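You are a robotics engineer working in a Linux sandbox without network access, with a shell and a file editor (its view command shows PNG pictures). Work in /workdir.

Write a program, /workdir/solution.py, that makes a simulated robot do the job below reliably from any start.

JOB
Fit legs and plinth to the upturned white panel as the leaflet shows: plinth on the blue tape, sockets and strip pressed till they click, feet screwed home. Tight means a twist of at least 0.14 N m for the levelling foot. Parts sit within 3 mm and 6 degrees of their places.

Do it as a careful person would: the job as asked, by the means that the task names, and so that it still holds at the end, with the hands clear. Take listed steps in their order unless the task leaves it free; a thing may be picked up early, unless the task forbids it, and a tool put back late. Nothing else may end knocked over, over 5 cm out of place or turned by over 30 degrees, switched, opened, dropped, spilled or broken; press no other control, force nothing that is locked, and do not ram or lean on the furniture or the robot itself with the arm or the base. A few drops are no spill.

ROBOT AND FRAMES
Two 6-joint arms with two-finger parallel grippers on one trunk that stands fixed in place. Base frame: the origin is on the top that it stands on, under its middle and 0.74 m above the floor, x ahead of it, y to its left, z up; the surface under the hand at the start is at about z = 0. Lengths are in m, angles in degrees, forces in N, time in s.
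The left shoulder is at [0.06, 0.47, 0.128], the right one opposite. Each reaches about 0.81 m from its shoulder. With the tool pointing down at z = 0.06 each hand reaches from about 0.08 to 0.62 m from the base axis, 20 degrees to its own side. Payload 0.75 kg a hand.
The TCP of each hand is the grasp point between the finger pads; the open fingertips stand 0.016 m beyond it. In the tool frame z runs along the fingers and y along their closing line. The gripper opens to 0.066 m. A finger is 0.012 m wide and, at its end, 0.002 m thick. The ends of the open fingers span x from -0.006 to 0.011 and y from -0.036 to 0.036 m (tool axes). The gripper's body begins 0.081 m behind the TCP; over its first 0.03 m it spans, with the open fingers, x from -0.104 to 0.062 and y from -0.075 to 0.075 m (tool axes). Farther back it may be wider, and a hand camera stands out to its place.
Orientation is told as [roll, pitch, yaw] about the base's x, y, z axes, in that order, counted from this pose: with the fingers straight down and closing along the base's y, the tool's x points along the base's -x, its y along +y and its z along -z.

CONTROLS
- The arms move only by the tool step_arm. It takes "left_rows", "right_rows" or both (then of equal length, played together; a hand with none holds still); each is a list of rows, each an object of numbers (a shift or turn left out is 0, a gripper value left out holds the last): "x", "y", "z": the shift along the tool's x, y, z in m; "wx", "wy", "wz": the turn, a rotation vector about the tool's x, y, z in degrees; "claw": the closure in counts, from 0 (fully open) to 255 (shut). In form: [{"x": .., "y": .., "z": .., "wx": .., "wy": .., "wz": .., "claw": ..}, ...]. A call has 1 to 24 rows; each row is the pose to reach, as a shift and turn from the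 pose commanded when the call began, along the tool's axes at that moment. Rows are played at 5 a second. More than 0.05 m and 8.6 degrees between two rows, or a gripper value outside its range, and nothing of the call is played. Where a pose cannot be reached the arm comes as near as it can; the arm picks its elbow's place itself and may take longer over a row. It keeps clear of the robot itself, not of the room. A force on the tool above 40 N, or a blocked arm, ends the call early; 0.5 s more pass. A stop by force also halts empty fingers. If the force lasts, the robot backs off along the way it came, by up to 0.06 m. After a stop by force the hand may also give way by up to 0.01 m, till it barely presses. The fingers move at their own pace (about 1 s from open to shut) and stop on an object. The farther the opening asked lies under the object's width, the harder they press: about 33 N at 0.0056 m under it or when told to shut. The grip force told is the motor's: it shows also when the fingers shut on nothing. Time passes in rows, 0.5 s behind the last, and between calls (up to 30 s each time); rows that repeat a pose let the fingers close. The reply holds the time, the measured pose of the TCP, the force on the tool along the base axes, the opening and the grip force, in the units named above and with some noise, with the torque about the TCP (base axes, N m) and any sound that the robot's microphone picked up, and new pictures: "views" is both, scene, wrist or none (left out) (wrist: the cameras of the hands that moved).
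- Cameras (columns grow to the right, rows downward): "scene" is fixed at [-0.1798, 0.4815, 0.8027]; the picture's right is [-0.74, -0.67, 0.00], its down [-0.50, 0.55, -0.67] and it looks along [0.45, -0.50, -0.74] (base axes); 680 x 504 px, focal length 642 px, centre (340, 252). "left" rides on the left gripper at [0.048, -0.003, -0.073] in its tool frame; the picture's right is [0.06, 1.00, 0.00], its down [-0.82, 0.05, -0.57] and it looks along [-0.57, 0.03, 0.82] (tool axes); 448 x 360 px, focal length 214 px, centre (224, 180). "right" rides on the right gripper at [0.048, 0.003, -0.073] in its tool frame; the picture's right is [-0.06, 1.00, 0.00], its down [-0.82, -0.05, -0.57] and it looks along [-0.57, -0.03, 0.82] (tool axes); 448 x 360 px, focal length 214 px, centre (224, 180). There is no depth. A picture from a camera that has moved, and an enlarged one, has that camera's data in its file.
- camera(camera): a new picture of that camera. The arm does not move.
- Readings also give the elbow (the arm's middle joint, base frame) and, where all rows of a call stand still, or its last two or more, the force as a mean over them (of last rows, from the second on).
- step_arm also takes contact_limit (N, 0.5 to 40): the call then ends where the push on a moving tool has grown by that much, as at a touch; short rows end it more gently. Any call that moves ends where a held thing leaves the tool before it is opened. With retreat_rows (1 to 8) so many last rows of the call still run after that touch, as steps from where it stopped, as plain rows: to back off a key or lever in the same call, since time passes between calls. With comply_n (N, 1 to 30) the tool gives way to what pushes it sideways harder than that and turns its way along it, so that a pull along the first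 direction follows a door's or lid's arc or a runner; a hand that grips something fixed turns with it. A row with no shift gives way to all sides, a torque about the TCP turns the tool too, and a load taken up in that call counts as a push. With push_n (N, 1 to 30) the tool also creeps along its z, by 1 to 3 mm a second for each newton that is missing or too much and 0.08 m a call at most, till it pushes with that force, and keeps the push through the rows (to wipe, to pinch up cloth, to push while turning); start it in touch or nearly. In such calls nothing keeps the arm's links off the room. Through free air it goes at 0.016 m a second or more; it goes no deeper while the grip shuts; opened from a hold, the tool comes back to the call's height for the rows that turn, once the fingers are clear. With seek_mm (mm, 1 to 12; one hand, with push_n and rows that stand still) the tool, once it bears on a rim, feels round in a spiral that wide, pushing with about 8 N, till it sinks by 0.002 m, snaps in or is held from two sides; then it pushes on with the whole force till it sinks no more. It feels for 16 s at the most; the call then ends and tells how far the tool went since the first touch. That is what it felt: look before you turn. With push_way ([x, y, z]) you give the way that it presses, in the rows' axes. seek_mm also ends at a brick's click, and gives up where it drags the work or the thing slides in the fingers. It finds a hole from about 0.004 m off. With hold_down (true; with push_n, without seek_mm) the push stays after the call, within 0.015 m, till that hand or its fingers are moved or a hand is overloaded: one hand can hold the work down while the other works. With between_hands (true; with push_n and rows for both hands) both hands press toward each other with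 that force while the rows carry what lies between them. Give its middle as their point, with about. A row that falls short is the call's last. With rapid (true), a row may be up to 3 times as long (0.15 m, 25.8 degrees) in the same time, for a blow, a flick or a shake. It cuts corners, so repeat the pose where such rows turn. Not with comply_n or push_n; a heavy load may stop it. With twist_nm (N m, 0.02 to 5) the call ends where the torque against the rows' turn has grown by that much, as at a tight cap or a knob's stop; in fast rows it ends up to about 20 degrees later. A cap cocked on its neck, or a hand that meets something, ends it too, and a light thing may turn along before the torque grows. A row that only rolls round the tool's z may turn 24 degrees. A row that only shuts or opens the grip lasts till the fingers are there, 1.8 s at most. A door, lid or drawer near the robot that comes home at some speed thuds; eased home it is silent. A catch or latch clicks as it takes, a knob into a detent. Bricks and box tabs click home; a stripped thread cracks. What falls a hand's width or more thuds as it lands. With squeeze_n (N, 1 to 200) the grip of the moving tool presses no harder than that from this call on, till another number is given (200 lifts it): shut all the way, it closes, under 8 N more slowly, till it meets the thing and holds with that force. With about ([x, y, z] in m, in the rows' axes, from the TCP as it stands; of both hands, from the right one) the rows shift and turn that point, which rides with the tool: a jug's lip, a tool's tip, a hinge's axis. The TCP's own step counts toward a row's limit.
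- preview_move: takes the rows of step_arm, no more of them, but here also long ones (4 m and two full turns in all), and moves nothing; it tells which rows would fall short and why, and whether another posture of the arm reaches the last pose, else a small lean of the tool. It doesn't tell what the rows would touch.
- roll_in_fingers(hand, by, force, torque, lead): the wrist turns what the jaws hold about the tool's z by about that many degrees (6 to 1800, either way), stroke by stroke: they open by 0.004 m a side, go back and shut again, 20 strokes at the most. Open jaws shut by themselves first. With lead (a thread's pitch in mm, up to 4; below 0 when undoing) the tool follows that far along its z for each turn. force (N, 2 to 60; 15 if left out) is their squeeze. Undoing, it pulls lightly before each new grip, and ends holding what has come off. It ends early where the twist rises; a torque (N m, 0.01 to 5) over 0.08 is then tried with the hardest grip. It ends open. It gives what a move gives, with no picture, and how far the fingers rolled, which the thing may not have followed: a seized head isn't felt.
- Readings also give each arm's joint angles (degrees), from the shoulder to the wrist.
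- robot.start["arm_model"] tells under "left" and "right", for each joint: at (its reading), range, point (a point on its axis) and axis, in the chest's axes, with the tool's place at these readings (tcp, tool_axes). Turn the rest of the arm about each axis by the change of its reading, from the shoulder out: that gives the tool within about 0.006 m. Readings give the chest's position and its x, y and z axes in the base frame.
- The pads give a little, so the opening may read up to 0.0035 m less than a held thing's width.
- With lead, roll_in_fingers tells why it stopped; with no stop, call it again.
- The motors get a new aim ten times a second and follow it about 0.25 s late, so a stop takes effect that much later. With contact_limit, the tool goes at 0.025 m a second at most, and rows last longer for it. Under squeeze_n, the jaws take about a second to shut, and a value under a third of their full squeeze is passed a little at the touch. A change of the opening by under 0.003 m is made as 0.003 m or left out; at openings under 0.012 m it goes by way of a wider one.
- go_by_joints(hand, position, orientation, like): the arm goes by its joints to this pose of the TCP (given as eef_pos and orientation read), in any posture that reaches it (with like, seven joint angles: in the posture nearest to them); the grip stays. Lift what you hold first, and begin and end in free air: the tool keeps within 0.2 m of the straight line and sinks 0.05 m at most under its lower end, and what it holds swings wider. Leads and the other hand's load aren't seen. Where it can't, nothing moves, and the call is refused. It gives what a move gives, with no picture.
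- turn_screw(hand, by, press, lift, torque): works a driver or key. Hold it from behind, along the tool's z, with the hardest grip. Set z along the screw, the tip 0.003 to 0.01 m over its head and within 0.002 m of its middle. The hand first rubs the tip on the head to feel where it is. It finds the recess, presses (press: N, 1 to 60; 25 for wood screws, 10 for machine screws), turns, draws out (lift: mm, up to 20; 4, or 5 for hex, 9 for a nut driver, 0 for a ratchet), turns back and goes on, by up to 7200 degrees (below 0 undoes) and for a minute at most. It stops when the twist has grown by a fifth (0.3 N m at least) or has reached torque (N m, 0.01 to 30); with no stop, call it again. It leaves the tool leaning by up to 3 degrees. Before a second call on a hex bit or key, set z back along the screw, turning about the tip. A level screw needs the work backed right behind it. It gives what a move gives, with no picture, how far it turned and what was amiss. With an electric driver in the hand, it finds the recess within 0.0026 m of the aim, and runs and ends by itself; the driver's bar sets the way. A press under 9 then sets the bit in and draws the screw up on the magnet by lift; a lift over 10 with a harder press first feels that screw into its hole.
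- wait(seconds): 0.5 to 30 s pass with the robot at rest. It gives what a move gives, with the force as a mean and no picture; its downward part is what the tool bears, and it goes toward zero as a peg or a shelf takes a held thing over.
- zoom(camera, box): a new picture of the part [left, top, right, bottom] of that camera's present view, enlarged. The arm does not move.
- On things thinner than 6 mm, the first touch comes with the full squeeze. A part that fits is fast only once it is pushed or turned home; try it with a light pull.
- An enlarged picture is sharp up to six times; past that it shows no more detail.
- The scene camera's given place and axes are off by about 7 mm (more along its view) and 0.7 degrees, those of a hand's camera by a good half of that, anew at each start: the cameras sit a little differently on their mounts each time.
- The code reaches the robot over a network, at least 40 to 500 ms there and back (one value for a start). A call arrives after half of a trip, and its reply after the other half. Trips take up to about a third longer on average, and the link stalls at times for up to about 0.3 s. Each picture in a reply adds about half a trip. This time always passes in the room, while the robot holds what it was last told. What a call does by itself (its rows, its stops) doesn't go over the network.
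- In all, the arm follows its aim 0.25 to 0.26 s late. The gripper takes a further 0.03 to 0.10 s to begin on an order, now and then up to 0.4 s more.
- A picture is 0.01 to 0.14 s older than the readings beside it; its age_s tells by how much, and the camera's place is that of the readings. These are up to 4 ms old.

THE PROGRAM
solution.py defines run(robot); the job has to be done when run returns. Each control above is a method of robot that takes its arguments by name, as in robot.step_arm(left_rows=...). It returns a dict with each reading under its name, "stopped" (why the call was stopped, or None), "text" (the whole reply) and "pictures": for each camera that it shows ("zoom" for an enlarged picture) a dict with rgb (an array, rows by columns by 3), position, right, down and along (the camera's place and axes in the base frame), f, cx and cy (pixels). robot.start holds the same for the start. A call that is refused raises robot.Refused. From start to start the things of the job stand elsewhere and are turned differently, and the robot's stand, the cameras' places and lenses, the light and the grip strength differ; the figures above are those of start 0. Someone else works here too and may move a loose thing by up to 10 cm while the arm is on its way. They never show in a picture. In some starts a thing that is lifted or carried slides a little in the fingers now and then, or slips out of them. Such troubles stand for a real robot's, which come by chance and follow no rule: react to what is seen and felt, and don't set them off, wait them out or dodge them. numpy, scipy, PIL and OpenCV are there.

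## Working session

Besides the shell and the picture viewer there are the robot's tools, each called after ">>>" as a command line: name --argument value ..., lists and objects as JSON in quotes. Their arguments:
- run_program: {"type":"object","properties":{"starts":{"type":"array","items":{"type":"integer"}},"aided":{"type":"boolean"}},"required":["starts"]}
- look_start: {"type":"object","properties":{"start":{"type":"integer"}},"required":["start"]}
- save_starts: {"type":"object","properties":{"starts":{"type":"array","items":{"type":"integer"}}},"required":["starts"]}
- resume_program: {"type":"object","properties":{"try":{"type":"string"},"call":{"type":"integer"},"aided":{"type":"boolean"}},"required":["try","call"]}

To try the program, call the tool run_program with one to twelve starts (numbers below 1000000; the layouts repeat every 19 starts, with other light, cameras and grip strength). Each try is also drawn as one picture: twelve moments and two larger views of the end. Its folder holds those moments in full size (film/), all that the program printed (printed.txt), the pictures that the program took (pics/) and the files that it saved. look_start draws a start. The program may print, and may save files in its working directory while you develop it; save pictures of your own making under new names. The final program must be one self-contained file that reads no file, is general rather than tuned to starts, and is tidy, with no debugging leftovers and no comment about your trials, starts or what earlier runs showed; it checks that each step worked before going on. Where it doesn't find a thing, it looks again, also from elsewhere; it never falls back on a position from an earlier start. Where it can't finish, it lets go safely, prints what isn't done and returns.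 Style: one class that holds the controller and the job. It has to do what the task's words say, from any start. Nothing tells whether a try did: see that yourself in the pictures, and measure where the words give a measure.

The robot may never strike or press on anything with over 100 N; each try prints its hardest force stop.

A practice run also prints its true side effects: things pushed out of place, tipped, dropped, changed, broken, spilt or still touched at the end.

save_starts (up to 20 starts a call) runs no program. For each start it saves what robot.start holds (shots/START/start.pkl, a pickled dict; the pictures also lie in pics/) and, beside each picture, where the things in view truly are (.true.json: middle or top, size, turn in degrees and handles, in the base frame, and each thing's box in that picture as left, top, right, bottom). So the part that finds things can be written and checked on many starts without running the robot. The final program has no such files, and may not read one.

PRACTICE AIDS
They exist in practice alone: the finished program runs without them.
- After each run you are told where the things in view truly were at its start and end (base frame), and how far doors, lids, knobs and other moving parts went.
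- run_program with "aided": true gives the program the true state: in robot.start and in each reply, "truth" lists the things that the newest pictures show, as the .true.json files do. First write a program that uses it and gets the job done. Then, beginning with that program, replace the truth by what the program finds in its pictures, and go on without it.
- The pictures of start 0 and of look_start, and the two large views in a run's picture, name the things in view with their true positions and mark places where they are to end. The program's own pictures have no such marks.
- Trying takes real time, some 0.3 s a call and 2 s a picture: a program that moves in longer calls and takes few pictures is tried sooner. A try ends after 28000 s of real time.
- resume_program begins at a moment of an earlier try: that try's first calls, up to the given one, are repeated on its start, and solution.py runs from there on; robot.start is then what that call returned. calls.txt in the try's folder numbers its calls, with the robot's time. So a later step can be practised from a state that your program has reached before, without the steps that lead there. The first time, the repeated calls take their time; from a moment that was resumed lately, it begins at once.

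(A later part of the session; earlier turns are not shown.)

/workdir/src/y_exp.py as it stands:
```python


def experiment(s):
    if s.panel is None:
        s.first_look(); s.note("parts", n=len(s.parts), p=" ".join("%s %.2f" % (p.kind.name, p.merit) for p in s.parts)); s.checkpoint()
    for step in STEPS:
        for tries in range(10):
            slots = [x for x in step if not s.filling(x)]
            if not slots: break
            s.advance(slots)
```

```bash
cd /workdir && ls && wc -l src/*.py && cat mk.py && cat src/a_geo.py src/b_parts.py
```

```text
mk.py
pics
runs
shots
solution.py
src
start0
tmp
  181 src/a_geo.py
  135 src/b_parts.py
  307 src/c_vis.py
   90 src/d_arm.py
  108 src/d_hand.py
   31 src/e_class.py
  162 src/f_0move.py
   93 src/f_1cal.py
   58 src/f_2search.py
   53 src/f_3plan.py
   69 src/f_4pick.py
  174 src/f_5fit.py
   22 src/f_6job.py
   86 src/x_dev.py
   10 src/y_exp.py
 1579 total
import sys,glob,base64,zlib
s=''.join(open(f).read() for f in sorted(glob.glob('/workdir/src/[a-f]_*.py')))
s+=open('/workdir/src/x_dev.py').read()+open('/workdir/src/y_exp.py').read()
if len(sys.argv)>1: s+='\nSTATE=%r\n'%base64.b64encode(zlib.compress(open(sys.argv[1],'rb').read())).decode()
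open('/workdir/solution.py','w').write(s); compile(s,'s','exec')
"""Builds the legged unit floor: sockets, legs, collars, feet, plinth, grille and strip.

Every part is a small solid model whose edges are fitted to the hand cameras' pictures.
Poses are 4 x 4 matrices in metres; the models are drawn in millimetres.
"""
from itertools import combinations, islice, product
from types import SimpleNamespace as Record

import cv2
import numpy as np
from scipy.optimize import least_squares
from scipy.spatial import ConvexHull
from scipy.spatial.transform import Rotation

MM = 1e-3
DEG = np.pi / 180
UP = np.array([0.0, 0.0, 1.0])


# ---------------------------------------------------------------- poses

def rot(axis, angle):
    """Rotation matrices about the coordinate axis 0, 1 or 2."""
    angle = np.asarray(angle, float)
    i, j = (axis + 1) % 3, (axis + 2) % 3
    R = np.zeros(angle.shape + (3, 3))
    R[..., axis, axis] = 1
    R[..., i, i] = R[..., j, j] = np.cos(angle)
    R[..., j, i], R[..., i, j] = np.sin(angle), -np.sin(angle)
    return R


def pose(position=(0, 0, 0), R=np.eye(3)):
    position = np.asarray(position, float)
    T = np.zeros(np.broadcast_shapes(position.shape[:-1], R.shape[:-2]) + (4, 4))
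    T[..., :3, :3], T[..., :3, 3], T[..., 3, 3] = R, position, 1
    return T


def inv(T):
    R = np.swapaxes(T[..., :3, :3], -1, -2)
    return pose(-(R @ T[..., :3, 3:])[..., 0], R)


def apply(T, points):
    return points @ np.swapaxes(T[..., :3, :3], -1, -2) + T[..., None, :3, 3]


def bump(T, step):
    """T moved by a shift and a rotation vector in its own axes."""
    return T @ pose(step[:3], Rotation.from_rotvec(step[3:]).as_matrix())


def diff(A, B):
    """The step that bumps A into B."""
    D = inv(A) @ B
    return np.r_[D[:3, 3], Rotation.from_matrix(D[:3, :3]).as_rotvec()]


def lifted(T, height):
    return pose(height * UP) @ T


def backed(T, distance):
    """A tool pose drawn back along its fingers."""
    return T @ pose(-distance * UP)


def upright(T):
    """T with only its turn about the vertical kept."""
    return pose(T[:3, 3], rot(2, np.arctan2(T[1, 0], T[0, 0])))


def spread(shift, turn):
    """Standard deviations of a pose, from millimetres and degrees."""
    return np.r_[np.ones(3) * shift * MM, np.ones(3) * turn * DEG]


def moved_spread(T, sigma):
    """The covariance in a frame, from standard deviations in another that lies at T in it."""
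    R = T[:3, :3]
    lever = np.block([[R, np.cross(T[:3, 3], R.T).T], [0 * R, R]]) * sigma
    return lever @ lever.T


def unit(v):
    return v / np.maximum(np.linalg.norm(v, axis=-1, keepdims=True), 1e-12)


# ---------------------------------------------------------------- solids

def box(xs, ys, zs):
    return np.array(list(product(xs, ys, zs)), float)


def lathe(profile, centre=(0, 0), sides=16):
    """A round block from (radius, height) pairs."""
    angles = np.arange(sides) * 2 * np.pi / sides
    return np.array([(centre[0] + r * np.cos(a), centre[1] + r * np.sin(a), z)
                     for a in angles for r, z in profile])


def frame(profile):
    """The four mitred walls of a square tube, from (half width, height) pairs."""
    wall = np.array([(side * r, r, z) for r, z in profile for side in (-1, 1)], float)
    return [wall @ rot(2, k * np.pi / 2) for k in range(4)]


def stroke(a, b, step, normal=UP, depth=0.0, smooth=False, rounding=0.0):
    """Edge samples from a to b: point, tangent, outward normal, depth under the skin, smooth, radius."""
    a, b = np.array(a, float), np.array(b, float)
    count = int(np.ceil(np.linalg.norm(b - a) / step))
    return [np.r_[(a + (b - a) * (i + 0.5) / count) * MM, unit(b - a), normal, depth * MM, smooth, rounding * MM]
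            for i in range(count)]


def circle(centre, radius, z, depth=0.0, sides=12):
    corners = lathe([(radius / np.cos(np.pi / sides), z)], centre, sides)
    return [sample for a, b in zip(corners, np.roll(corners, 1, axis=0))
            for sample in stroke(a, b, 99, depth=depth)]


def solid(blocks, marks=(), step=2.5, rounding=0.0):
    """A union of convex blocks, with the edges of its surface and the marks drawn on it.

    rounding is the radius of the square outer edges, for all blocks or for each.
    """
    hulls = [ConvexHull(block) for block in blocks]
    planes = [np.unique(hull.equations.round(6), axis=0) * [1, 1, 1, MM] for hull in hulls]
    edges = []
    for hull, radius in zip(hulls, np.broadcast_to(rounding, len(hulls))):
        for i, j in ((i, j) for i, row in enumerate(hull.neighbors) for j in row if i < j):
            first, second = hull.equations[[i, j], :3]
            if first @ second < 0.999:
                a, b = hull.points[np.intersect1d(hull.simplices[i], hull.simplices[j])]
                outer = abs(first @ second) < 0.1 and (first + second)[:2] @ (a + b)[:2] > 0
                edges += stroke(a, b, step, unit(first + second), 0, first @ second > 0.85, radius * outer)
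    edges = np.array(edges)
    across = np.cross(edges[:, 3:6], edges[:, 6:9])
    buried = 0
    for angle in (np.arange(32) + 0.37) * np.pi / 16:
        probes = edges[:, :3] + 0.2 * MM * (np.cos(angle) * edges[:, 6:9] + np.sin(angle) * across)
        buried = buried + np.any([(probes @ P[:, :3].T + P[:, 3]).max(1) < 0 for P in planes], 0)
    edges = edges[(buried != 16) & (buried != 32)]
    edges = edges[np.unique(edges[:, :3].round(4), axis=0, return_index=True)[1]]
    corners = np.vstack(blocks) * MM
    return Record(blocks=[block * MM for block in blocks], planes=planes, corners=corners,
                  edges=np.vstack([edges, *marks]), middle=(corners.min(0) + corners.max(0)) / 2,
                  radius=np.linalg.norm(np.ptp(corners, axis=0)) / 2)


def union(placed):
    """One solid from pairs of a solid and its pose."""
    edges = [np.c_[apply(T, shape.edges[:, :3]), shape.edges[:, 3:6] @ T[:3, :3].T,
                   shape.edges[:, 6:9] @ T[:3, :3].T, shape.edges[:, 9:]] for shape, T in placed]
    return Record(edges=np.vstack(edges), planes=[P @ inv(T) for shape, T in placed for P in shape.planes])


def hidden(shape, T, eye, points, margin=0.0):
    """Which points the shape at pose T hides from the eye."""
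    to_shape = inv(T)
    eye = apply(to_shape, eye[None])[0]
    rays = apply(to_shape, points) - eye
    result = np.zeros(len(points), bool)
    for P in shape.planes:
        slope = rays @ P[:, :3].T
        cut = (margin - P[:, :3] @ eye - P[:, 3]) / np.where(slope == 0, 1e-12, slope)
        result |= np.where(slope < 0, cut, 0).max(1) < np.where(slope >= 0, cut, 1).min(1).clip(max=1)
    return result


def top_height(shape, T, spots, margin=0.0):
    """Height of the shape's upper side over spots (x, y); -inf beside it."""
    top = np.full(spots.shape[:-1], -np.inf)
    for P in shape.planes:
        P = P @ inv(T)
        rise = np.where(np.abs(P[:, 2]) < 1e-6, 1e-6, P[:, 2])
        z = (margin - P[:, 3] - spots @ P[:, :2].T) / rise
        high, low = z[..., rise > 0].min(-1), z[..., rise < 0].max(-1)
        top = np.maximum(top, np.where(high >= low, high, -np.inf))
    return top


# ---------------------------------------------------------------- the parts and the hand

PANEL_TOP, TRAY_TOP = 18 * MM, 22 * MM
CORNERS = [(x, y) for y in (-70, 70) for x in (-90, 90)]


def panel_shape():
    """Origin on the middle of the top; the tape runs along x at -y."""
    holes = [circle((x + dx, y), 5, 0) for x, y in CORNERS for dx in (-16, 16)]
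    return solid([box((-132, 132), (-120, 120), (-18, 0))],
                 holes + [stroke((-125, -101.1, 0), (125, -101.1, 0), 8)], step=7, rounding=0.5)


def socket_shape():
    pegs = [lathe([(3.3, -10), (4.6, -8.5), (4.6, 0)], (x, 0), 12) for x in (-16, 16)]
    walls = frame([(17.9, 7), (17.9, 28), (13.9, 28), (12.4, 26.4), (12.4, 7)])
    return solid([box((-26.9, 26.9), (-18.9, 18.9), (0, 7))] + walls + pegs, rounding=1.7)


def leg_shape():
    return solid([box((-11.9, 11.9), (-11.9, 11.9), (0, 75))],
                 [circle((0, 0), 7.75, 75), circle((0, 0), 6.3, 73.5, depth=1.5)], rounding=1.3)


def collar_shape():
    """The tongue points to -y."""
    head = np.vstack([box((-10, 10), (-31, -28), (0, 14)), box((-6.5, 6.5), (-31, -28), (18,))])
    return solid(frame(list(product((12.5, 17.9), (0, 18)))) + [box((-4, 4), (-28, -17.9), (0, 15)), head],
                 rounding=[2] * 4 + [0.5] * 2)


def foot_shape():
    """Origin under the head, where the stem begins."""
    return solid([lathe([(19.5, 0), (20.9, 1.5), (20.9, 12.5), (19.5, 14)], sides=24),
                  lathe([(4.8, -16), (6, -14.5), (6, 0)], sides=12)], step=3)


def plinth_shape():
    """The runners are on the +y face."""
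    blocks = [box((-132, 132), (-8, 8), (0, 42))]
    for end in (-1, 1):
        blocks.append(box((50 * end, 132 * end), (-8, 8), (42, 88)))
        for side in (-1, 1):
            outer, inner, lip = (90 * end + side * r for r in (14, 11, 5))
            blocks += [box((outer, inner), (8, 15.5), (22, 58)), box((inner, lip), (12.8, 15.5), (25, 55))]
    return solid(blocks, step=4, rounding=0.6)


def grille_shape():
    flanges = [box((45, 56), (8.6, 10.6), (0, 36)) * (end, side, 1)
               for end in (-1, 1) for side in (-1, 1)]
    return solid([box((-49.2, 49.2), (-8.6, 8.6), (0, 45))] + flanges, step=3, rounding=0.45)


def strip_shape():
    """A channel that opens downward, with a fin on its back."""
    walls = [box((-132, 132), (8.5 * side, 10.4 * side), (0, 7)) for side in (-1, 1)]
    return solid(walls + [box((-132, 132), (-10.4, 10.4), (7, 10.3)),
                          box((-132, 132), (-1.4, 1.4), (10.3, 14.5))], step=5, rounding=0.3)


def kind_of_part(name, shape, tone, count, order, tilts, sunk=None, bore=None):
    """Adds to a shape how it looks, how many there are, its symmetry and how it can lie.

    tilts are (axis, degrees) of the ways it lies on a flat top; sunk is how deep (mm) it
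    stands upright in the tray's holes.
    """
    turns = [rot(axis, angle * DEG) for axis, angle in tilts]
    shape.rests = [pose(-np.r_[R[:2] @ shape.middle, (shape.corners @ R[2]).min()], R) for R in turns]
    if sunk is not None:
        shape.rests.append(lifted(shape.rests[0], -sunk * MM))
    shape.name, shape.tone, shape.count, shape.bore = name, tone, count, bore
    shape.lever = 0.002 if order > 4 else 0.7 * shape.corners[:, 0].max()
    shape.symmetries = pose(R=rot(2, np.arange(order) * 2 * np.pi / order))
    return shape


def make_part(kind, T, merit=0.0):
    """A thing in the room; slot tells where it sits on the panel once it is fitted."""
    return Record(kind=kind, T=T, merit=merit, slot=None)


def finger_blocks(width):
    """The wedge and the heel of each finger, in tool axes, at an opening in metres."""
    wedge = np.vstack([box((-1.7, 8.3), (0, 1), (16,)), box((-25, 21), (6.7, 26.5), (-45,))])
    heel = box((-28, 31), (7, 30), (-58, -48))
    return [(block + (0, width / MM / 2, 0)) * (1, side, 1) * MM
            for block in (wedge, heel) for side in (-1, 1)]


def finger_outline(width):
    """The fingers' edges that the hand camera sees against the background."""
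    y = width / MM / 2 - 0.2
    lines = [((-1.7, y, 16), (-16.9, y + 4.4, -24)), ((8.3, y + 0.9, 16), (14.6, y + 13.5, -14)),
             ((-1.7, y, 16), (8.3, y, 16))]
    edges = [stroke(*(np.array(line) * (1, side, 1)), 2, normal) for side in (-1, 1)
             for line, normal in zip(lines, ((0, -side, 0), (1, 0, 0), (0, -side, 0)))]
    return Record(edges=np.vstack(edges), planes=[])


PANEL = panel_shape()
SOCKET = kind_of_part("socket", socket_shape(), "black", 4, 2,
                      [(0, 0), (0, 33), (0, 93), (0, 180), (1, 52), (1, 114)], sunk=10)
LEG = kind_of_part("leg", leg_shape(), "grey", 4, 4, [(0, 0), (0, 90), (0, 180)], bore=75 * MM * UP)
COLLAR = kind_of_part("collar", collar_shape(), "red", 2, 1,
                      [(0, 0), (0, 180), (0, -90), (1, 90), (1, -90)])
FOOT = kind_of_part("foot", foot_shape(), "black", 4, 24, [(0, 0), (0, 46), (0, 90), (0, 180)], sunk=16)
PLINTH = kind_of_part("plinth", plinth_shape(), "green", 1, 1, [(0, 0), (0, 90), (0, -90), (0, 180)])
GRILLE = kind_of_part("grille", grille_shape(), "grey", 1, 2, [(0, 0), (0, 90), (0, 180)])
STRIP = kind_of_part("strip", strip_shape(), "grey", 1, 2, [(0, 0), (0, 90), (0, 144)], sunk=-11.5)
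KINDS = (PLINTH, STRIP, GRILLE, COLLAR, LEG, SOCKET, FOOT)


def make_slots(kind, places, depth, play, slack, hosts=(None,) * 4):
    """Where parts of a kind end on the panel.

    depth is how far (mm) they travel from the first touch, play how far off (mm) they may be
    then, slack how loosely they sit at the end, and a host the slot of the part that they go on.
    """
    return [Record(kind=kind, place=pose(np.array(place) * MM), depth=depth * MM, play=play * MM,
                   slack=np.diag(slack ** 2), host=host) for place, host in zip(places, hosts)]


SOCKETS = make_slots(SOCKET, [(x, y, 0) for x, y in CORNERS], 10, 1.5, spread(0.3, 0.3))
LEGS = make_slots(LEG, [(x, y, 8) for x, y in CORNERS], 20, 1.5, spread(0.3, 0.8))
COLLARS = make_slots(COLLAR, [(x, y, 28) for x, y in CORNERS[:2]], 55, 0.6, spread(0.5, 1), LEGS)
FEET = make_slots(FOOT, [(x, y, 83) for x, y in CORNERS], 16, 1.5, spread(0.7, 0.8), LEGS)
PLINTHS = make_slots(PLINTH, [(0, -110, 0)], 46, 2, spread((0.7, 0.7, 0.3), (0.8, 0.1, 0.4)))
GRILLES = make_slots(GRILLE, [(0, -110, 42)], 46, 0.6, spread(0.8, 0.6), PLINTHS)
STRIPS = make_slots(STRIP, [(0, -110, 81)], 7, 0.6, spread(0.8, 0.4), PLINTHS)
THREAD, PITCH, TWIST = 9 * MM, 3 * MM, 0.3
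TRIALS = [(0, 0), (0, 0), (0, 1), (0, -1), (1, 0), (-1, 0), (1, 1), (-1, -1), (-1, 1), (1, -1), (0, 2), (0, -2)]
STEPS = (SOCKETS, LEGS, COLLARS, FEET, PLINTHS, GRILLES, STRIPS)
```

```bash
cd /workdir && cat src/c_vis.py
```

```text
# ---------------------------------------------------------------- pictures

def develop(view, rgb):
    """Keeps a picture smoothed, once as it looks and once in linear light for its edges."""
    rgb = rgb.astype(np.float32)
    view.smooth, view.light = (cv2.GaussianBlur(image, (0, 0), 0.7) for image in (rgb, (rgb / 255) ** 2.2))
    view.tones = None


def project(view, points):
    """Pixel positions and camera coordinates of points."""
    local = (points - view.T[:3, 3]) @ view.T[:3, :3]
    return local[..., :2] / np.maximum(local[..., 2:], 1e-3) * view.f + view.centre, local


def sample(image, pixels, outside=0):
    """Values of an image at the nearest pixels."""
    u, v = np.moveaxis(np.rint(pixels).astype(int), -1, 0)
    inside = (u >= 0) & (v >= 0) & (u < image.shape[1]) & (v < image.shape[0])
    return np.where(inside, image[v * inside, u * inside], outside)


def find_edges(view, shape, T, reach, others):
    """For each visible edge sample, the best picture edge within reach across it."""
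    eye, R, E = view.T[:3, 3], T[:3, :3], shape.edges
    sideways = unit(np.cross(E[:, 3:6], E[:, :3] - apply(inv(T), eye[None])))
    facing = (sideways * E[:, 6:9]).sum(1, keepdims=True)
    outline = np.abs(facing[:, 0]) > np.where(E[:, 10], 0.97, 0.707)
    own = E[:, :3] + E[:, 11:] * (np.where(outline[:, None], np.sign(facing) * sideways, E[:, 6:9])
                                  - np.sqrt(2) * E[:, 6:9])
    points = apply(T, own)
    pixels, local = project(view, points)
    tangents = project(view, points + MM * E[:, 3:6] @ R.T)[0] - pixels
    i = np.flatnonzero((local[:, 2] > 0.02) & (sample(view.clear, pixels) > 0)
                       & (outline | (E[:, 10] == 0) & (E[:, 11] < MM))
                       & (np.linalg.norm(tangents, axis=1) > 0.3 * MM * view.f / local[:, 2]))
    i = i[~hidden(shape, T, eye, apply(T, E[i, :3] + (E[i, 9:10] + 0.1 * MM) * E[i, 6:9]))]
    for other, where in others:
        i = i[~hidden(other, where, eye, points[i], 0.6 * MM)]
    if len(i) == 0:
        return None
    along = unit(tangents[i])
    across = along[:, ::-1] * [-1, 1]
    span = int(np.clip(np.ceil(reach * view.f / np.median(local[i, 2])), 2, 40))
    offsets = np.arange(-span - 1, span + 1.1, 0.5)
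    profile = 0
    for slide in (-1.5, 0, 1.5):
        at = ((pixels[i] + slide * along)[:, None] + offsets[:, None] * across[:, None])
        profile = profile + cv2.remap(view.light, at.astype(np.float32), None, cv2.INTER_LINEAR,
                                      borderMode=cv2.BORDER_REPLICATE) / 3
    slope, offsets = np.linalg.norm(profile[:, 2:] - profile[:, :-2], axis=2), offsets[1:-1]
    contrast = slope / (2.2 * profile[:, 1:-1].mean(2) + 0.025)
    peaks = (slope[:, 1:-1] >= slope[:, :-2]) & (slope[:, 1:-1] > slope[:, 2:])
    merit = peaks * np.sqrt(contrast[:, 1:-1]) * np.exp(-(offsets[1:-1] / span) ** 2)
    rows, k = np.arange(len(i)), merit.argmax(1) + 1
    before, peak, after = (slope[rows, k + d] for d in (-1, 0, 1))
    offset = offsets[k] + 0.25 * (before - after) / np.minimum(before - 2 * peak + after, -1e-9)
    weight = (merit.max(1) > 0) * np.clip((contrast[rows, k] - 0.02) / 0.08, 0, 1)
    return Record(view=view, points=own[i], across=across, weight=weight,
                  found=pixels[i] + np.clip(offset, -99, 99)[:, None] * across)


def fit(views, shape, prior, sigma, reaches, others=(), start=None):
    """Pose of a shape from its edges, looked for within shrinking reaches (mm).

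    The result tells the pose, what the pictures alone say of it (info), how many samples
    were in view, and the share of them that lie on an edge (support).
    """
    T = prior if start is None else start
    stiffness = np.diag(1 / sigma ** 2) if np.ndim(sigma) == 1 else np.linalg.inv(sigma)
    for reach in reaches:
        matches = [m for m in (find_edges(v, shape, T, reach * MM, others) for v in views) if m]
        for _ in range(3):
            info, pull, hits, seen = np.zeros((6, 6)), np.zeros(6), 0.0, 0
            for m in matches:
                pixels, local = project(m.view, apply(T, m.points))
                miss = ((m.found - pixels) * m.across).sum(1)
                zoom = m.view.f / local[:, 2]
                lever = np.c_[m.across, -(m.across * local[:, :2]).sum(1) / local[:, 2]]
                lever = lever * zoom[:, None] @ (m.view.T[:3, :3].T @ T[:3, :3])
                J = np.c_[lever, np.cross(m.points, lever)]
                scale = np.maximum(0.6, 0.3 * reach * MM * zoom)
                weight = 0.3 * m.weight / (scale * (1 + (miss / scale) ** 2)) ** 2
                info += J.T @ (J * weight[:, None])
                pull += J.T @ (weight * miss)
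                hits += m.weight @ np.exp(-(miss / np.maximum(1.0, 0.8 * MM * zoom)) ** 2)
                seen += len(miss)
            T = bump(T, np.linalg.solve(info + stiffness, pull - stiffness @ diff(prior, T)))
    return Record(T=T, info=info, seen=seen, support=hits / max(seen, 1))


def best_fit(views, shape, prior, covariance, reaches, others=(), tries=8):
    """The best of several fits that begin at scattered poses, since one may cling to a wrong edge."""
    steps = np.random.default_rng(0).multivariate_normal(np.zeros(6), covariance, tries // 2)
    starts = [prior] + [bump(prior, sign * step) for step in steps for sign in (1, -1)]
    fits = [fit(views, shape, prior, covariance, reaches, others, start) for start in starts]
    return max(fits, key=lambda found: found.support * found.seen ** 0.2)


def colours(rgb):
    """Warmth, greenness and brightness of pixels."""
    r, g, b = np.moveaxis(np.log(rgb + 12.0), -1, 0)
    return np.stack([r - b, g - (r + b) / 2, rgb.mean(-1)], -1)


def colour_scale(views):
    """A camera's colours of the blue table and of the wood, which stand in for a grey card."""
    pixels = colours(np.vstack([view.smooth[view.clear > 0][::7] for view in views]))
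    pixels = pixels[(pixels[:, 2] > 50) & (np.abs(pixels[:, 1]) < 0.2)]
    cold, warm = np.percentile(pixels[:, 0], (12, 90))
    return (np.median(pixels[pixels[:, 0] < 0.75 * cold + 0.25 * warm], axis=0),
            np.median(pixels[pixels[:, 0] > 0.25 * cold + 0.75 * warm], axis=0))


def tone_map(view, tone):
    """+1 where the picture has that tone, -1 where it has not, 0 where it cannot tell."""
    if not view.tones:
        table, wood = view.arm.colours
        warm, green, level = np.moveaxis(colours(view.smooth) - (table + wood) * [0.5, 0.5, 0], -1, 0)
        gain = (wood[0] - table[0]) / 2
        warm, green, level = warm / gain, green / gain + 0.1, level / wood[2]
        leafy = (green > 0.14) & (level > 0.25) & (warm > -0.4) & (warm < 2 * green)
        plain = (np.abs(warm) < 0.55) & ~leafy
        view.tones = dict(
            black=plain & (level < 0.58) | (level < 0.25), grey=plain & (level > 0.6), green=leafy,
            white=plain & (level > 0.85), red=(warm > 1.1) & (green < -0.5),
            wood=(warm > 0.55) & (warm < 1.9) & (green > -0.15) & ~leafy, table=warm < -0.55)
    return (2 * view.tones[tone].astype(np.int8) - 1) * view.clear.astype(np.int8)


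def finger_mask(view):
    """1 where the picture shows the room, 0 on the fingers and at its border."""
    height, width = view.smooth.shape[:2]
    clear = np.pad(np.ones((height - 6, width - 6), np.uint8), 3)
    in_tool = Record(T=view.arm.mount, f=view.f, centre=view.centre)
    for block in finger_blocks(view.width):
        outline = cv2.convexHull(np.rint(project(in_tool, block)[0]).astype(np.int32))
        cv2.fillConvexPoly(clear, outline, 0)
        cv2.polylines(clear, [outline], True, 0, int(view.f / 40) + 2)
    clear[int(view.centre[1] + 0.5 * view.f):] = 0
    return clear


def agreement(view, tone, points, signs, poses):
    """For each pose, how many points have (+1) or lack (-1) the tone as their signs ask."""
    return sample(tone_map(view, tone), project(view, apply(poses, points))[0]) @ signs


def planar_steps(reach, step, turns):
    """Shifts on a square grid, each with each turn about the vertical (degrees)."""
    shifts = np.arange(-reach, reach + step / 2, step)
    x, y, turn = np.array(list(product(shifts, shifts, turns))).T
    return pose(np.c_[x, y, 0 * x], rot(2, turn * DEG))


# ---------------------------------------------------------------- searching

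CELL, LAYER = 3 * MM, 4 * MM
TONES = ("edge", "black", "grey", "red", "green", "wood", "white", "table")


def edge_map(view):
    slopes = [cv2.Sobel(view.smooth, -1, dx, 1 - dx) / 8 for dx in (0, 1)]
    contrast = np.sqrt((slopes[0] ** 2 + slopes[1] ** 2).sum(2)) / (view.smooth.mean(2) + 40)
    size = 2 * int(0.5 * CELL * view.f / view.T[2, 3]) + 1
    strength = cv2.dilate(np.clip((contrast - 0.03) / 0.07, 0, 1), np.ones((size, size)))
    return (2 * strength - 1) * view.clear


def gather(views, low, high):
    """How far the pictures agree on each tone, for every cell of a block of the room."""
    xs, ys = (np.arange(a, b, CELL) for a, b in zip(low, high))
    cells = np.stack(np.meshgrid(xs, ys, indexing="ij"), -1)
    votes = np.zeros((32, len(xs), len(ys), len(TONES) + 1), np.float32)
    for view in views:
        maps = np.dstack([edge_map(view)] + [tone_map(view, tone) for tone in TONES[1:]]
                         + [view.clear]).astype(np.float32)
        local = project(view, np.dstack([cells, np.full(cells.shape[:2], 0.05)]))[1]
        weight = np.exp(-(local ** 2).sum(2) / 0.3 ** 2) * (local[..., 2] > 0.04)
        weight = weight[..., None].astype(np.float32)
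        lens = np.array([[view.f, 0, view.centre[0]], [0, view.f, view.centre[1]], [0, 0, 1]])
        for k, layer in enumerate(votes):
            plane = np.array([[0, CELL, xs[0]], [CELL, 0, ys[0]], [0, 0, k * LAYER], [0, 0, 1]])
            layer += weight * cv2.warpPerspective(maps, lens @ inv(view.T)[:3] @ plane, (len(ys), len(xs)),
                                                  flags=cv2.WARP_INVERSE_MAP | cv2.INTER_NEAREST)
    return Record(cells=cells, seen=votes[0, ..., -1].copy(),
                  votes={tone: votes[..., i] / (votes[..., -1] + 0.15) for i, tone in enumerate(TONES)})


def patches(grid, mask, least):
    """Convex outlines of the patches of a mask that cover at least that area, largest first."""
    mask = cv2.morphologyEx(mask.astype(np.uint8), cv2.MORPH_OPEN, np.ones((3, 3)))
    count, labels = cv2.connectedComponents(mask)
    found = sorted((grid.cells[labels == k] for k in range(1, count)), key=len, reverse=True)
    return [cells[ConvexHull(cells).vertices] for cells in found if len(cells) * CELL ** 2 > least]


def find_furniture(grid, panel):
    """The trays, and the leaflet that leans back behind the panel, as blocks of the room."""
    blocks = []
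    for outline in patches(grid, grid.votes["wood"][5] > -0.2 * (grid.seen > 0.3), 0.02):
        corners = cv2.boxPoints(cv2.minAreaRect(np.float32(outline / MM)))
        blocks.append(np.array([(x, y, z) for x, y in corners for z in (0, TRAY_TOP / MM)]))
    beside = np.isinf(top_height(PANEL, panel, grid.cells, 15 * MM))
    for outline in patches(grid, (grid.votes["white"][1] > 0.1) & beside, 0.02)[:1]:
        sides = np.roll(outline, -1, axis=0) - outline
        along = unit(sides[sides[:, 1].argmin()])
        axes = np.array([(-along[1], along[0], 0), (-along[0], -along[1], 0), UP])
        depth, width = (outline @ axes[:2, :2].T / MM).T
        blocks.append(np.array([(depth.min() + back, y, z) for y in (width.min(), width.max())
                                for back, z in ((0, 0), (135, 290), (200, 290), (200, 0))]) @ axes)
    return [make_part(solid([block], step=999), np.eye(4)) for block in blocks]


def top_points(shape, R, count=40):
    """About so many points of the shape's upper side, when it is turned by R."""
    corners = shape.corners @ R.T
    spots = np.random.default_rng(0).uniform(corners.min(0), corners.max(0), (4 * count, 3))
    spots[:, 2] = top_height(shape, pose(R=R), spots[:, :2], -0.8 * MM)
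    return spots[np.isfinite(spots[:, 2])][:count]


def tone_points(kind, T):
    """Points of a part's upper side by the tone that they have: its own, or black in a bore."""
    points = top_points(kind, T[:3, :3]) + T[:3, 3]
    if kind.bore is None or T[2, 2] < 0.7:
        return [(kind.tone, points)]
    bore = apply(T, kind.bore[None])
    return [(kind.tone, points[np.linalg.norm(points - bore, axis=1) > 9 * MM]), ("black", bore)]


def turns_alike(kind, rest):
    """How many turns about the vertical leave a resting part looking the same."""
    return sum(np.allclose(rest[2, :3] @ S[:3, :3], rest[2, :3], atol=0.02) for S in kind.symmetries)


def propose(grid, kind, free):
    """Likely resting poses of a kind of part over the free cells, the best first."""
    pad, (nx, ny) = int(kind.radius / CELL) + 2, grid.cells.shape[:2]
    maps = {tone: np.pad(grid.votes[tone], ((0, 0), (pad, pad), (pad, pad)))
            for tone in (kind.tone, "black", "edge")}
    proposals = []
    for rest in kind.rests:
        edges = kind.edges[kind.edges[:, 10] == 0]
        probes = apply(rest, edges[:, :3] + (edges[:, 9:10] + 0.5 * MM) * edges[:, 6:9])
        edges = apply(rest, edges[~hidden(kind, rest, 0.25 * UP, probes), :3])
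        toned = tone_points(kind, rest)
        cues = [(tone, points[:25], 0.5 / len(toned)) for tone, points in toned]
        cues.append(("edge", edges[::len(edges) // 45 + 1], 1.0))
        yaws = np.arange(0, 2 * np.pi / turns_alike(kind, rest), min(12 * DEG, 5 * MM / kind.radius))
        poses = [pose(height * UP, rot(2, yaw)) for height in (0, 0.02) for yaw in yaws]
        scores = np.zeros((len(poses), nx, ny), np.float32)
        for score, T in zip(scores, poses):
            for tone, points, share in cues:
                total, votes = np.zeros_like(score), maps[tone]
                for i, j, k in np.rint(apply(T, points) / [CELL, CELL, LAYER]).astype(int):
                    total += votes[min(max(k, 0), len(votes) - 1), pad + i:pad + i + nx, pad + j:pad + j + ny]
                score += share * total / len(points)
        best = scores.max(0) * free
        for i, j in np.argwhere((best == cv2.dilate(best, np.ones((9, 9)))) & (best > 0)):
            proposals.append((best[i, j], pose(np.r_[grid.cells[i, j], 0])
                              @ poses[scores[:, i, j].argmax()] @ rest))
    return [T for _, T in sorted(proposals, key=lambda proposal: -proposal[0])]


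def coverage(views, kind, T):
    """How well the part's upper side has its tones in the pictures, from -1 to 1."""
    shares = []
    for tone, points in tone_points(kind, T):
        votes = np.concatenate([sample(tone_map(view, tone), project(view, points)[0]) for view in views])
        shares.append(votes.sum() / (np.abs(votes).sum() + 0.1 * len(points)))
    return min(shares)


def resting_spread(kind, T, shift):
    """Covariance of the pose of a part that lies on a flat top, uncertain by shift (mm) on it."""
    turn = min(10 * DEG, 1.5 * shift * MM / kind.radius)
    axes = np.kron(np.eye(2), T[:3, :3])
    return axes.T @ np.diag(np.r_[shift * MM, shift * MM, 2.5 * MM, 0.4 * DEG, 0.4 * DEG, turn] ** 2) @ axes


def centre_of(kind, T):
    return apply(T, kind.middle[None])[..., 0, :]


def examine(views, kind, T, others=(), reaches=(4, 3, 2, 1.2), tries=0):
    """Fits a guessed resting pose to the nearest pictures that show it, and rates it."""
    centre = centre_of(kind, T)
    views = [view for view in views if sample(view.clear, project(view, apply(T, kind.corners))[0]).mean() > 0.4]
    views = sorted(views, key=lambda view: np.linalg.norm(view.T[:3, 3] - centre))[:5]
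    if not views:
        return make_part(kind, T)
    found = best_fit(views, kind, T, resting_spread(kind, T, reaches[0]), reaches, others, tries)
    merit = found.support * min(1, found.seen / 40) + 0.3 * min(0, coverage(views, kind, found.T) - 0.5)
    return make_part(kind, found.T, merit + 0.08 * (found.T[2, 2] > 0.95))


def overlap(first, second):
    """Whether two parts would fill the same room."""
    for a, b in ((first, second), (second, first)):
        points = apply(inv(b.T) @ a.T, a.kind.edges[::3, :3] * 0.8 + a.kind.middle * 0.2)
        low, high = b.kind.corners.min(0), b.kind.corners.max(0)
        if ((points > low) & (points < high)).all(1).mean() > 0.08:
            return True
    return False
```

```bash
cd /workdir && cat src/d_arm.py src/d_hand.py src/e_class.py
```

```text
# ---------------------------------------------------------------- arms

JOINTS = [0, 1, 3, 4, 5, 6]
FLIP = np.diag([-1.0, 1.0, -1.0])
FLANGE = rot(1, np.pi / 2)
STIFFNESS = np.array([43, 250, 227, 10, 37, 13])


def make_arm(start, name):
    """Link lengths of an arm from its given model; the left arm's joints are mirrored."""
    model = start["arm_model"][name]
    points, at = np.array(model["point"]), np.radians(model["at"])
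    mirror, upper = model["axis"][0][2], points[3] - points[1]
    return Record(
        name=name, side=np.sign(points[1, 1]), signs=np.array([mirror, 1, 1, mirror, 1, mirror]),
        shoulder=points[1] + start["chest position"][2] * UP, upper=np.linalg.norm(upper),
        bend=np.arctan2(upper @ rot(2, mirror * at[0])[:, 0], upper[2]) - at[1],
        fore=np.linalg.norm(points[5] - points[3]), hand=np.linalg.norm(model["tcp"] - points[5]),
        limits=np.radians(model["range"])[JOINTS], offset=np.zeros(6), base=np.eye(4),
        errors=np.zeros(18), lead=np.zeros((2, 6)), aim=None, load=None, grasp=None)


def forward(arm, q):
    """Tool poses for joint angles."""
    q = np.moveaxis(np.asarray(q), -1, 0)
    waist = rot(2, q[0])
    forearm = waist @ rot(1, q[1] + q[2] - np.pi / 2)
    R = forearm @ rot(0, q[3]) @ rot(1, q[4]) @ rot(0, q[5]) @ FLANGE
    return pose(arm.shoulder + arm.upper * (waist @ rot(1, q[1] + arm.bend))[..., 2]
                + arm.fore * forearm[..., 0] + arm.hand * R[..., 2], R)


def inverse(arm, T):
    """Joint angles, elbow up, for tool poses; NaN where they are out of reach."""
    wrist = T[..., :3, 3] - arm.hand * T[..., :3, 2] - arm.shoulder
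    reach = np.linalg.norm(wrist, axis=-1)
    cosine = (reach ** 2 - arm.upper ** 2 - arm.fore ** 2) / (2 * arm.upper * arm.fore)
    elbow = np.arccos(np.where(np.abs(cosine) <= 1, cosine, np.nan))
    q1, q3 = np.arctan2(wrist[..., 1], wrist[..., 0]), elbow + arm.bend
    q2 = (np.arccos(wrist[..., 2] / reach) - arm.bend
          - np.arctan2(arm.fore * np.sin(elbow), arm.upper + arm.fore * np.cos(elbow)))
    forearm = rot(2, q1) @ rot(1, q2 + q3 - np.pi / 2)
    W = np.swapaxes(forearm, -1, -2) @ T[..., :3, :3] @ FLANGE.T
    return np.stack([q1, q2, q3, np.arctan2(W[..., 1, 0], -W[..., 2, 0]),
                     np.arccos(np.clip(W[..., 0, 0], -1, 1)),
                     np.arctan2(W[..., 0, 1], W[..., 0, 2])], -1)


def tool_at(arm, q):
    """Where the tool truly is at these joint readings."""
    return arm.base @ forward(arm, q + arm.offset)


def joints_for(arm, T):
    """The joint readings at which the tool is truly at T."""
    return inverse(arm, inv(arm.base) @ T) - arm.offset


def jacobian(arm, q):
    """Tool shift and turn, in base axes, for each radian of each joint."""
    T, nudged = forward(arm, q), forward(arm, q + 1e-5 * np.eye(6))
    turns = Rotation.from_matrix(nudged[:, :3, :3] @ T[:3, :3].T).as_rotvec()
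    return np.c_[nudged[:, :3, 3] - T[:3, 3], turns].T / 1e-5


def friction(arm, q):
    """How far each joint hangs past its aim, and the half width of its dead band."""
    out = np.linalg.norm(forward(arm, q)[..., :2, 3] - arm.shoulder[:2], axis=-1)[..., None]
    sag = np.array([0, 0, 0.3, 0, 0.03, 0]) + out * [0, 2.8, 0, 0, 0, 0]
    band = np.array([0.18, 0.45, 0.4, 0.2, 0.33, 0.1]) + out * [0, 1.4, 0, 0, 0, 0]
    return sag * DEG, band * DEG


def tool_pose(position, yaw=0.0, pitch=0.0, roll=0.0):
    """A downward tool whose camera looks toward yaw, leaned forward and sideways (degrees)."""
    return pose(position, rot(2, yaw * DEG) @ rot(1, -pitch * DEG) @ rot(0, roll * DEG) @ FLIP)


def rest_pose(arm):
    return tool_pose((0.26, 0.47 * arm.side, 0.27))


TABLE = (0.04, -0.56), (0.62, 0.52)
SURVEY = [(0.17, 0.30, 0.27, 0, 0, 0), (0.35, 0.30, 0.27, 0, 0, 0), (0.34, 0.42, 0.28, -90, 0, 0),
          (0.33, 0.27, 0.28, -90, 0, 0), (0.30, 0.08, 0.24, -90, 0, 0), (0.28, 0.04, 0.22, 0, 0, 0),
          (0.29, 0.06, 0.16, -40, 20, 0), (0.30, 0.02, 0.17, 20, -10, -25), (0.36, 0.08, 0.17, 90, 0, 0),
          (0.34, 0.06, 0.17, 180, 0, 20), (0.24, 0.20, 0.24, 170, 0, 0), (0.33, 0.26, 0.28, 90, 0, 0),
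          (0.34, 0.39, 0.30, 90, 0, 0)]


# ---------------------------------------------------------------- grasps and clearance

FULL_OPENING = 66 * MM
PLAY, LIFT, HOVER = 12 * MM, 30 * MM, 12 * MM
DETOUR_COST = 5
PINCH = np.array([3.3, 0, 9]) * MM
MAP_LOW, MAP_CELL, MAP_SHAPE = np.array([-0.3, -0.9]), 2 * MM, (600, 900)
MARGINS = (1.2, 6, 12, 22)


def skin(block, step):
    """Points on a convex block's surface, about step apart."""
    hull, points = ConvexHull(block), []
    for corners in hull.points[hull.simplices]:
        n = int(np.ptp(corners, axis=0).max() / step) + 1
        points += [np.array([i, j, n - i - j]) @ corners / n for i in range(n + 1) for j in range(n + 1 - i)]
    points = np.array(points)
    return np.vstack([block, points[np.unique(np.rint(points / step), axis=0, return_index=True)[1]]])


def hand_points():
    """The shut hand's surface in tool axes, and which way each point goes as it opens."""
    tip = np.vstack([box((-1.7, 8.3), (0, 1.5), (16,)), box((-9.5, 12.5), (2, 10), (-4,))])
    fingers = np.vstack([skin(tip * MM, 5 * MM)] + [skin(block, 14 * MM) for block in finger_blocks(0)[1::2]])
    body = [box((-22, 22), (-40, 40), (-78, -56)), box((-24, 24), (-78, 78), (-95, -72)),
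            box((40, 66), (-22, 22), (-110, -75)), box((-113, -24), (-30, 30), (-135, -105))]
    body = np.vstack([skin(block * MM, 18 * MM) for block in body])
    return (np.vstack([fingers, fingers * [1, -1, 1], body]),
            np.repeat([0.5, -0.5, 0], [len(fingers), len(fingers), len(body)])[:, None] * [0, 1, 0])


HAND, HAND_SLIDE = hand_points()


def add_grasps(kind, holds, pinch=PINCH):
    """Tool poses in the part's frame, all round each hold: (pinch point, closing axis, width, cost)."""
    grasps = []
    for point, axis, width, cost in holds:
        for side, angle in product((1, -1), np.arange(0, 360, 7.5)):
            closing = side * unit(np.array(axis, float))
            across = np.array([1.0, 0, 0]) if axis[2] else np.cross(closing, -UP)
            R = np.c_[across, closing, np.cross(across, closing)] @ rot(1, angle * DEG)
            T = pose(np.array(point) * MM, R) @ pose(-pinch)
            points = apply(T, HAND + HAND_SLIDE * (width + 8) * MM)
            if all((points @ P[:, :3].T + P[:, 3]).max(1).min() > 1.5 * MM for P in kind.planes):
                grasps.append((T, width * MM, cost))
    kind.grasps, kind.widths, kind.grasp_costs = (np.array(column) for column in zip(*grasps))
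    kind.skin = skin(kind.corners, 12 * MM)


X, Y = (1, 0, 0), (0, 1, 0)
add_grasps(SOCKET, [((0, 0, 18), X, 36, 0), ((0, 0, 18), Y, 36, 0.5)])
add_grasps(LEG, [((0, 0, z), axis, 24, cost) for axis in (X, Y) for z, cost in ((60, 0), (38, 1.5), (15, 1))])
add_grasps(COLLAR, [((0, 0, 11), X, 36, 0)])
add_grasps(FOOT, [((0, 0, 11), rot(2, yaw * DEG)[0], 42, 0) for yaw in range(0, 180, 30)], 9 * MM * UP)
add_grasps(PLINTH, [((0, 0, 26), Y, 16, 0)] + [((x, 0, 72), Y, 16, 6) for x in (-62, 62)])
add_grasps(GRILLE, [((0, 0, 36), Y, 17, 0), ((0, 0, 9), Y, 17, 2)])
add_grasps(STRIP, [((0, 0, 9), Y, 21, 0)])


def height_maps(things):
    """The room's height over each cell, grown by each of the margins."""
    heights = np.zeros(MAP_SHAPE, np.float32)
    for thing in things:
        corners = (apply(thing.T, thing.kind.corners)[:, :2] - MAP_LOW) / MAP_CELL
        low, high = np.clip([corners.min(0), corners.max(0) + 2], 0, MAP_SHAPE).astype(int)
        patch = np.s_[low[0]:high[0], low[1]:high[1]]
        spots = np.moveaxis(np.mgrid[patch], 0, -1) * MAP_CELL + MAP_LOW
        heights[patch] = np.maximum(heights[patch], top_height(thing.kind, thing.T, spots))
    sizes = [2 * int(np.ceil(margin * MM / MAP_CELL)) + 1 for margin in MARGINS]
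    return np.array([cv2.dilate(heights, cv2.getStructuringElement(cv2.MORPH_ELLIPSE, (size, size)))
                     + margin * MM for size, margin in zip(sizes, MARGINS)])


def headroom(heights, points):
    """How far points lie above a height map."""
    i, j = np.moveaxis(np.rint((points[..., :2] - MAP_LOW) / MAP_CELL).astype(int), -1, 0)
    return points[..., 2] - heights[i.clip(0, MAP_SHAPE[0] - 1), j.clip(0, MAP_SHAPE[1] - 1)]


def strain(arm, q):
    """A cost for postures near a limit or near full stretch; inf beyond them."""
    room = np.minimum(q - arm.limits[:, 0], arm.limits[:, 1] - q).min(-1) / DEG
    bent = (q[..., 2] - arm.bend) / DEG
    cost = (0.3 * (q[..., 5] / np.pi) ** 2 + 0.3 * (q[..., 3] / (45 * DEG)) ** 2
            + np.maximum(0, 1 - room / 15) + 2 * np.maximum(0, 1 - bent / 35) ** 2)
    return np.where((room > 4) & (bent > 12), cost, np.inf)


def grasp_costs(arm, kind, poses, lift, maps):
    """How awkward each grasp is on a part at each pose, from which it has to rise by lift."""
    tools = poses[:, None] @ kind.grasps
    lean = np.arccos(np.clip(-tools[..., 2, 2], -1, 1)) / DEG
    costs = np.full(lean.shape, np.inf)
    i, j = np.nonzero(lean < 56)
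    tools = tools[i, j]
    cost = (lean[i, j] / 22) ** 2 + (tools[:, 2, 1] / 0.3) ** 2 + np.max(
        [strain(arm, joints_for(arm, T)) for T in (tools, lifted(tools, lift), backed(tools, 40 * MM))], 0)
    for k in np.array_split(np.flatnonzero(np.isfinite(cost)), len(i) // 2000 + 1):
        points = apply(tools[k], HAND + HAND_SLIDE * (kind.widths[j[k]] + PLAY)[:, None, None])
        upper = points[:, HAND[:, 2] < -20 * MM]
        blocked = (headroom(maps[0], points).min(1) < 0) | (headroom(maps[1], upper).min(1) < 0)
        tight = (1.0 * (headroom(maps[2], upper).min(1) < 0) + 0.4 * (headroom(maps[3], upper).min(1) < 0)
                 + 0.7 * (headroom(maps[1], points).min(1) < -6 * MM))
        costs[i[k], j[k]] = np.where(blocked, np.inf, cost[k] + tight)
    return costs + kind.grasp_costs / 2


class Failure(Exception):
    """A step that could not be done."""


class Assembler:
    """The controller of both arms, and the job."""

    def __init__(self, robot):
        self.robot = robot
        self.arms = {name: make_arm(robot.start, name) for name in ("left", "right")}
        self.read(robot.start)
        for name, arm in self.arms.items():
            picture = robot.start["pictures"][name]
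            axes = Rotation.from_matrix(np.c_[picture["right"], picture["down"], picture["along"]])
            camera = pose(picture["position"], axes.as_matrix())
            arm.given_mount = arm.mount = inv(forward(arm, arm.q)) @ camera
        self.panel, self.furniture, self.parts, self.clicked = None, [], [], False

    def read(self, reply):
        """Takes each arm's joint angles from a reply, sharpened by its tool pose."""
        weights = np.array([8, 8, 8, 1, 1, 1.0])
        for name, arm in self.arms.items():
            q = np.radians(reply[name + "_joint angles"])[JOINTS] * arm.signs
            turn = Rotation.from_euler("xyz", reply[name + "_orientation"], degrees=True)
            T, J = forward(arm, q), jacobian(arm, q) * weights[:, None]
            miss = np.r_[reply[name + "_eef_pos"] - T[:3, 3],
                         Rotation.from_matrix(turn.as_matrix() @ FLIP @ T[:3, :3].T).as_rotvec()]
            arm.q = q + np.linalg.solve(J.T @ J + np.eye(6), J.T @ (weights * miss))
            arm.width, arm.force = reply[name + "_grip_width"], np.array(reply[name + "_contact_force"])
```

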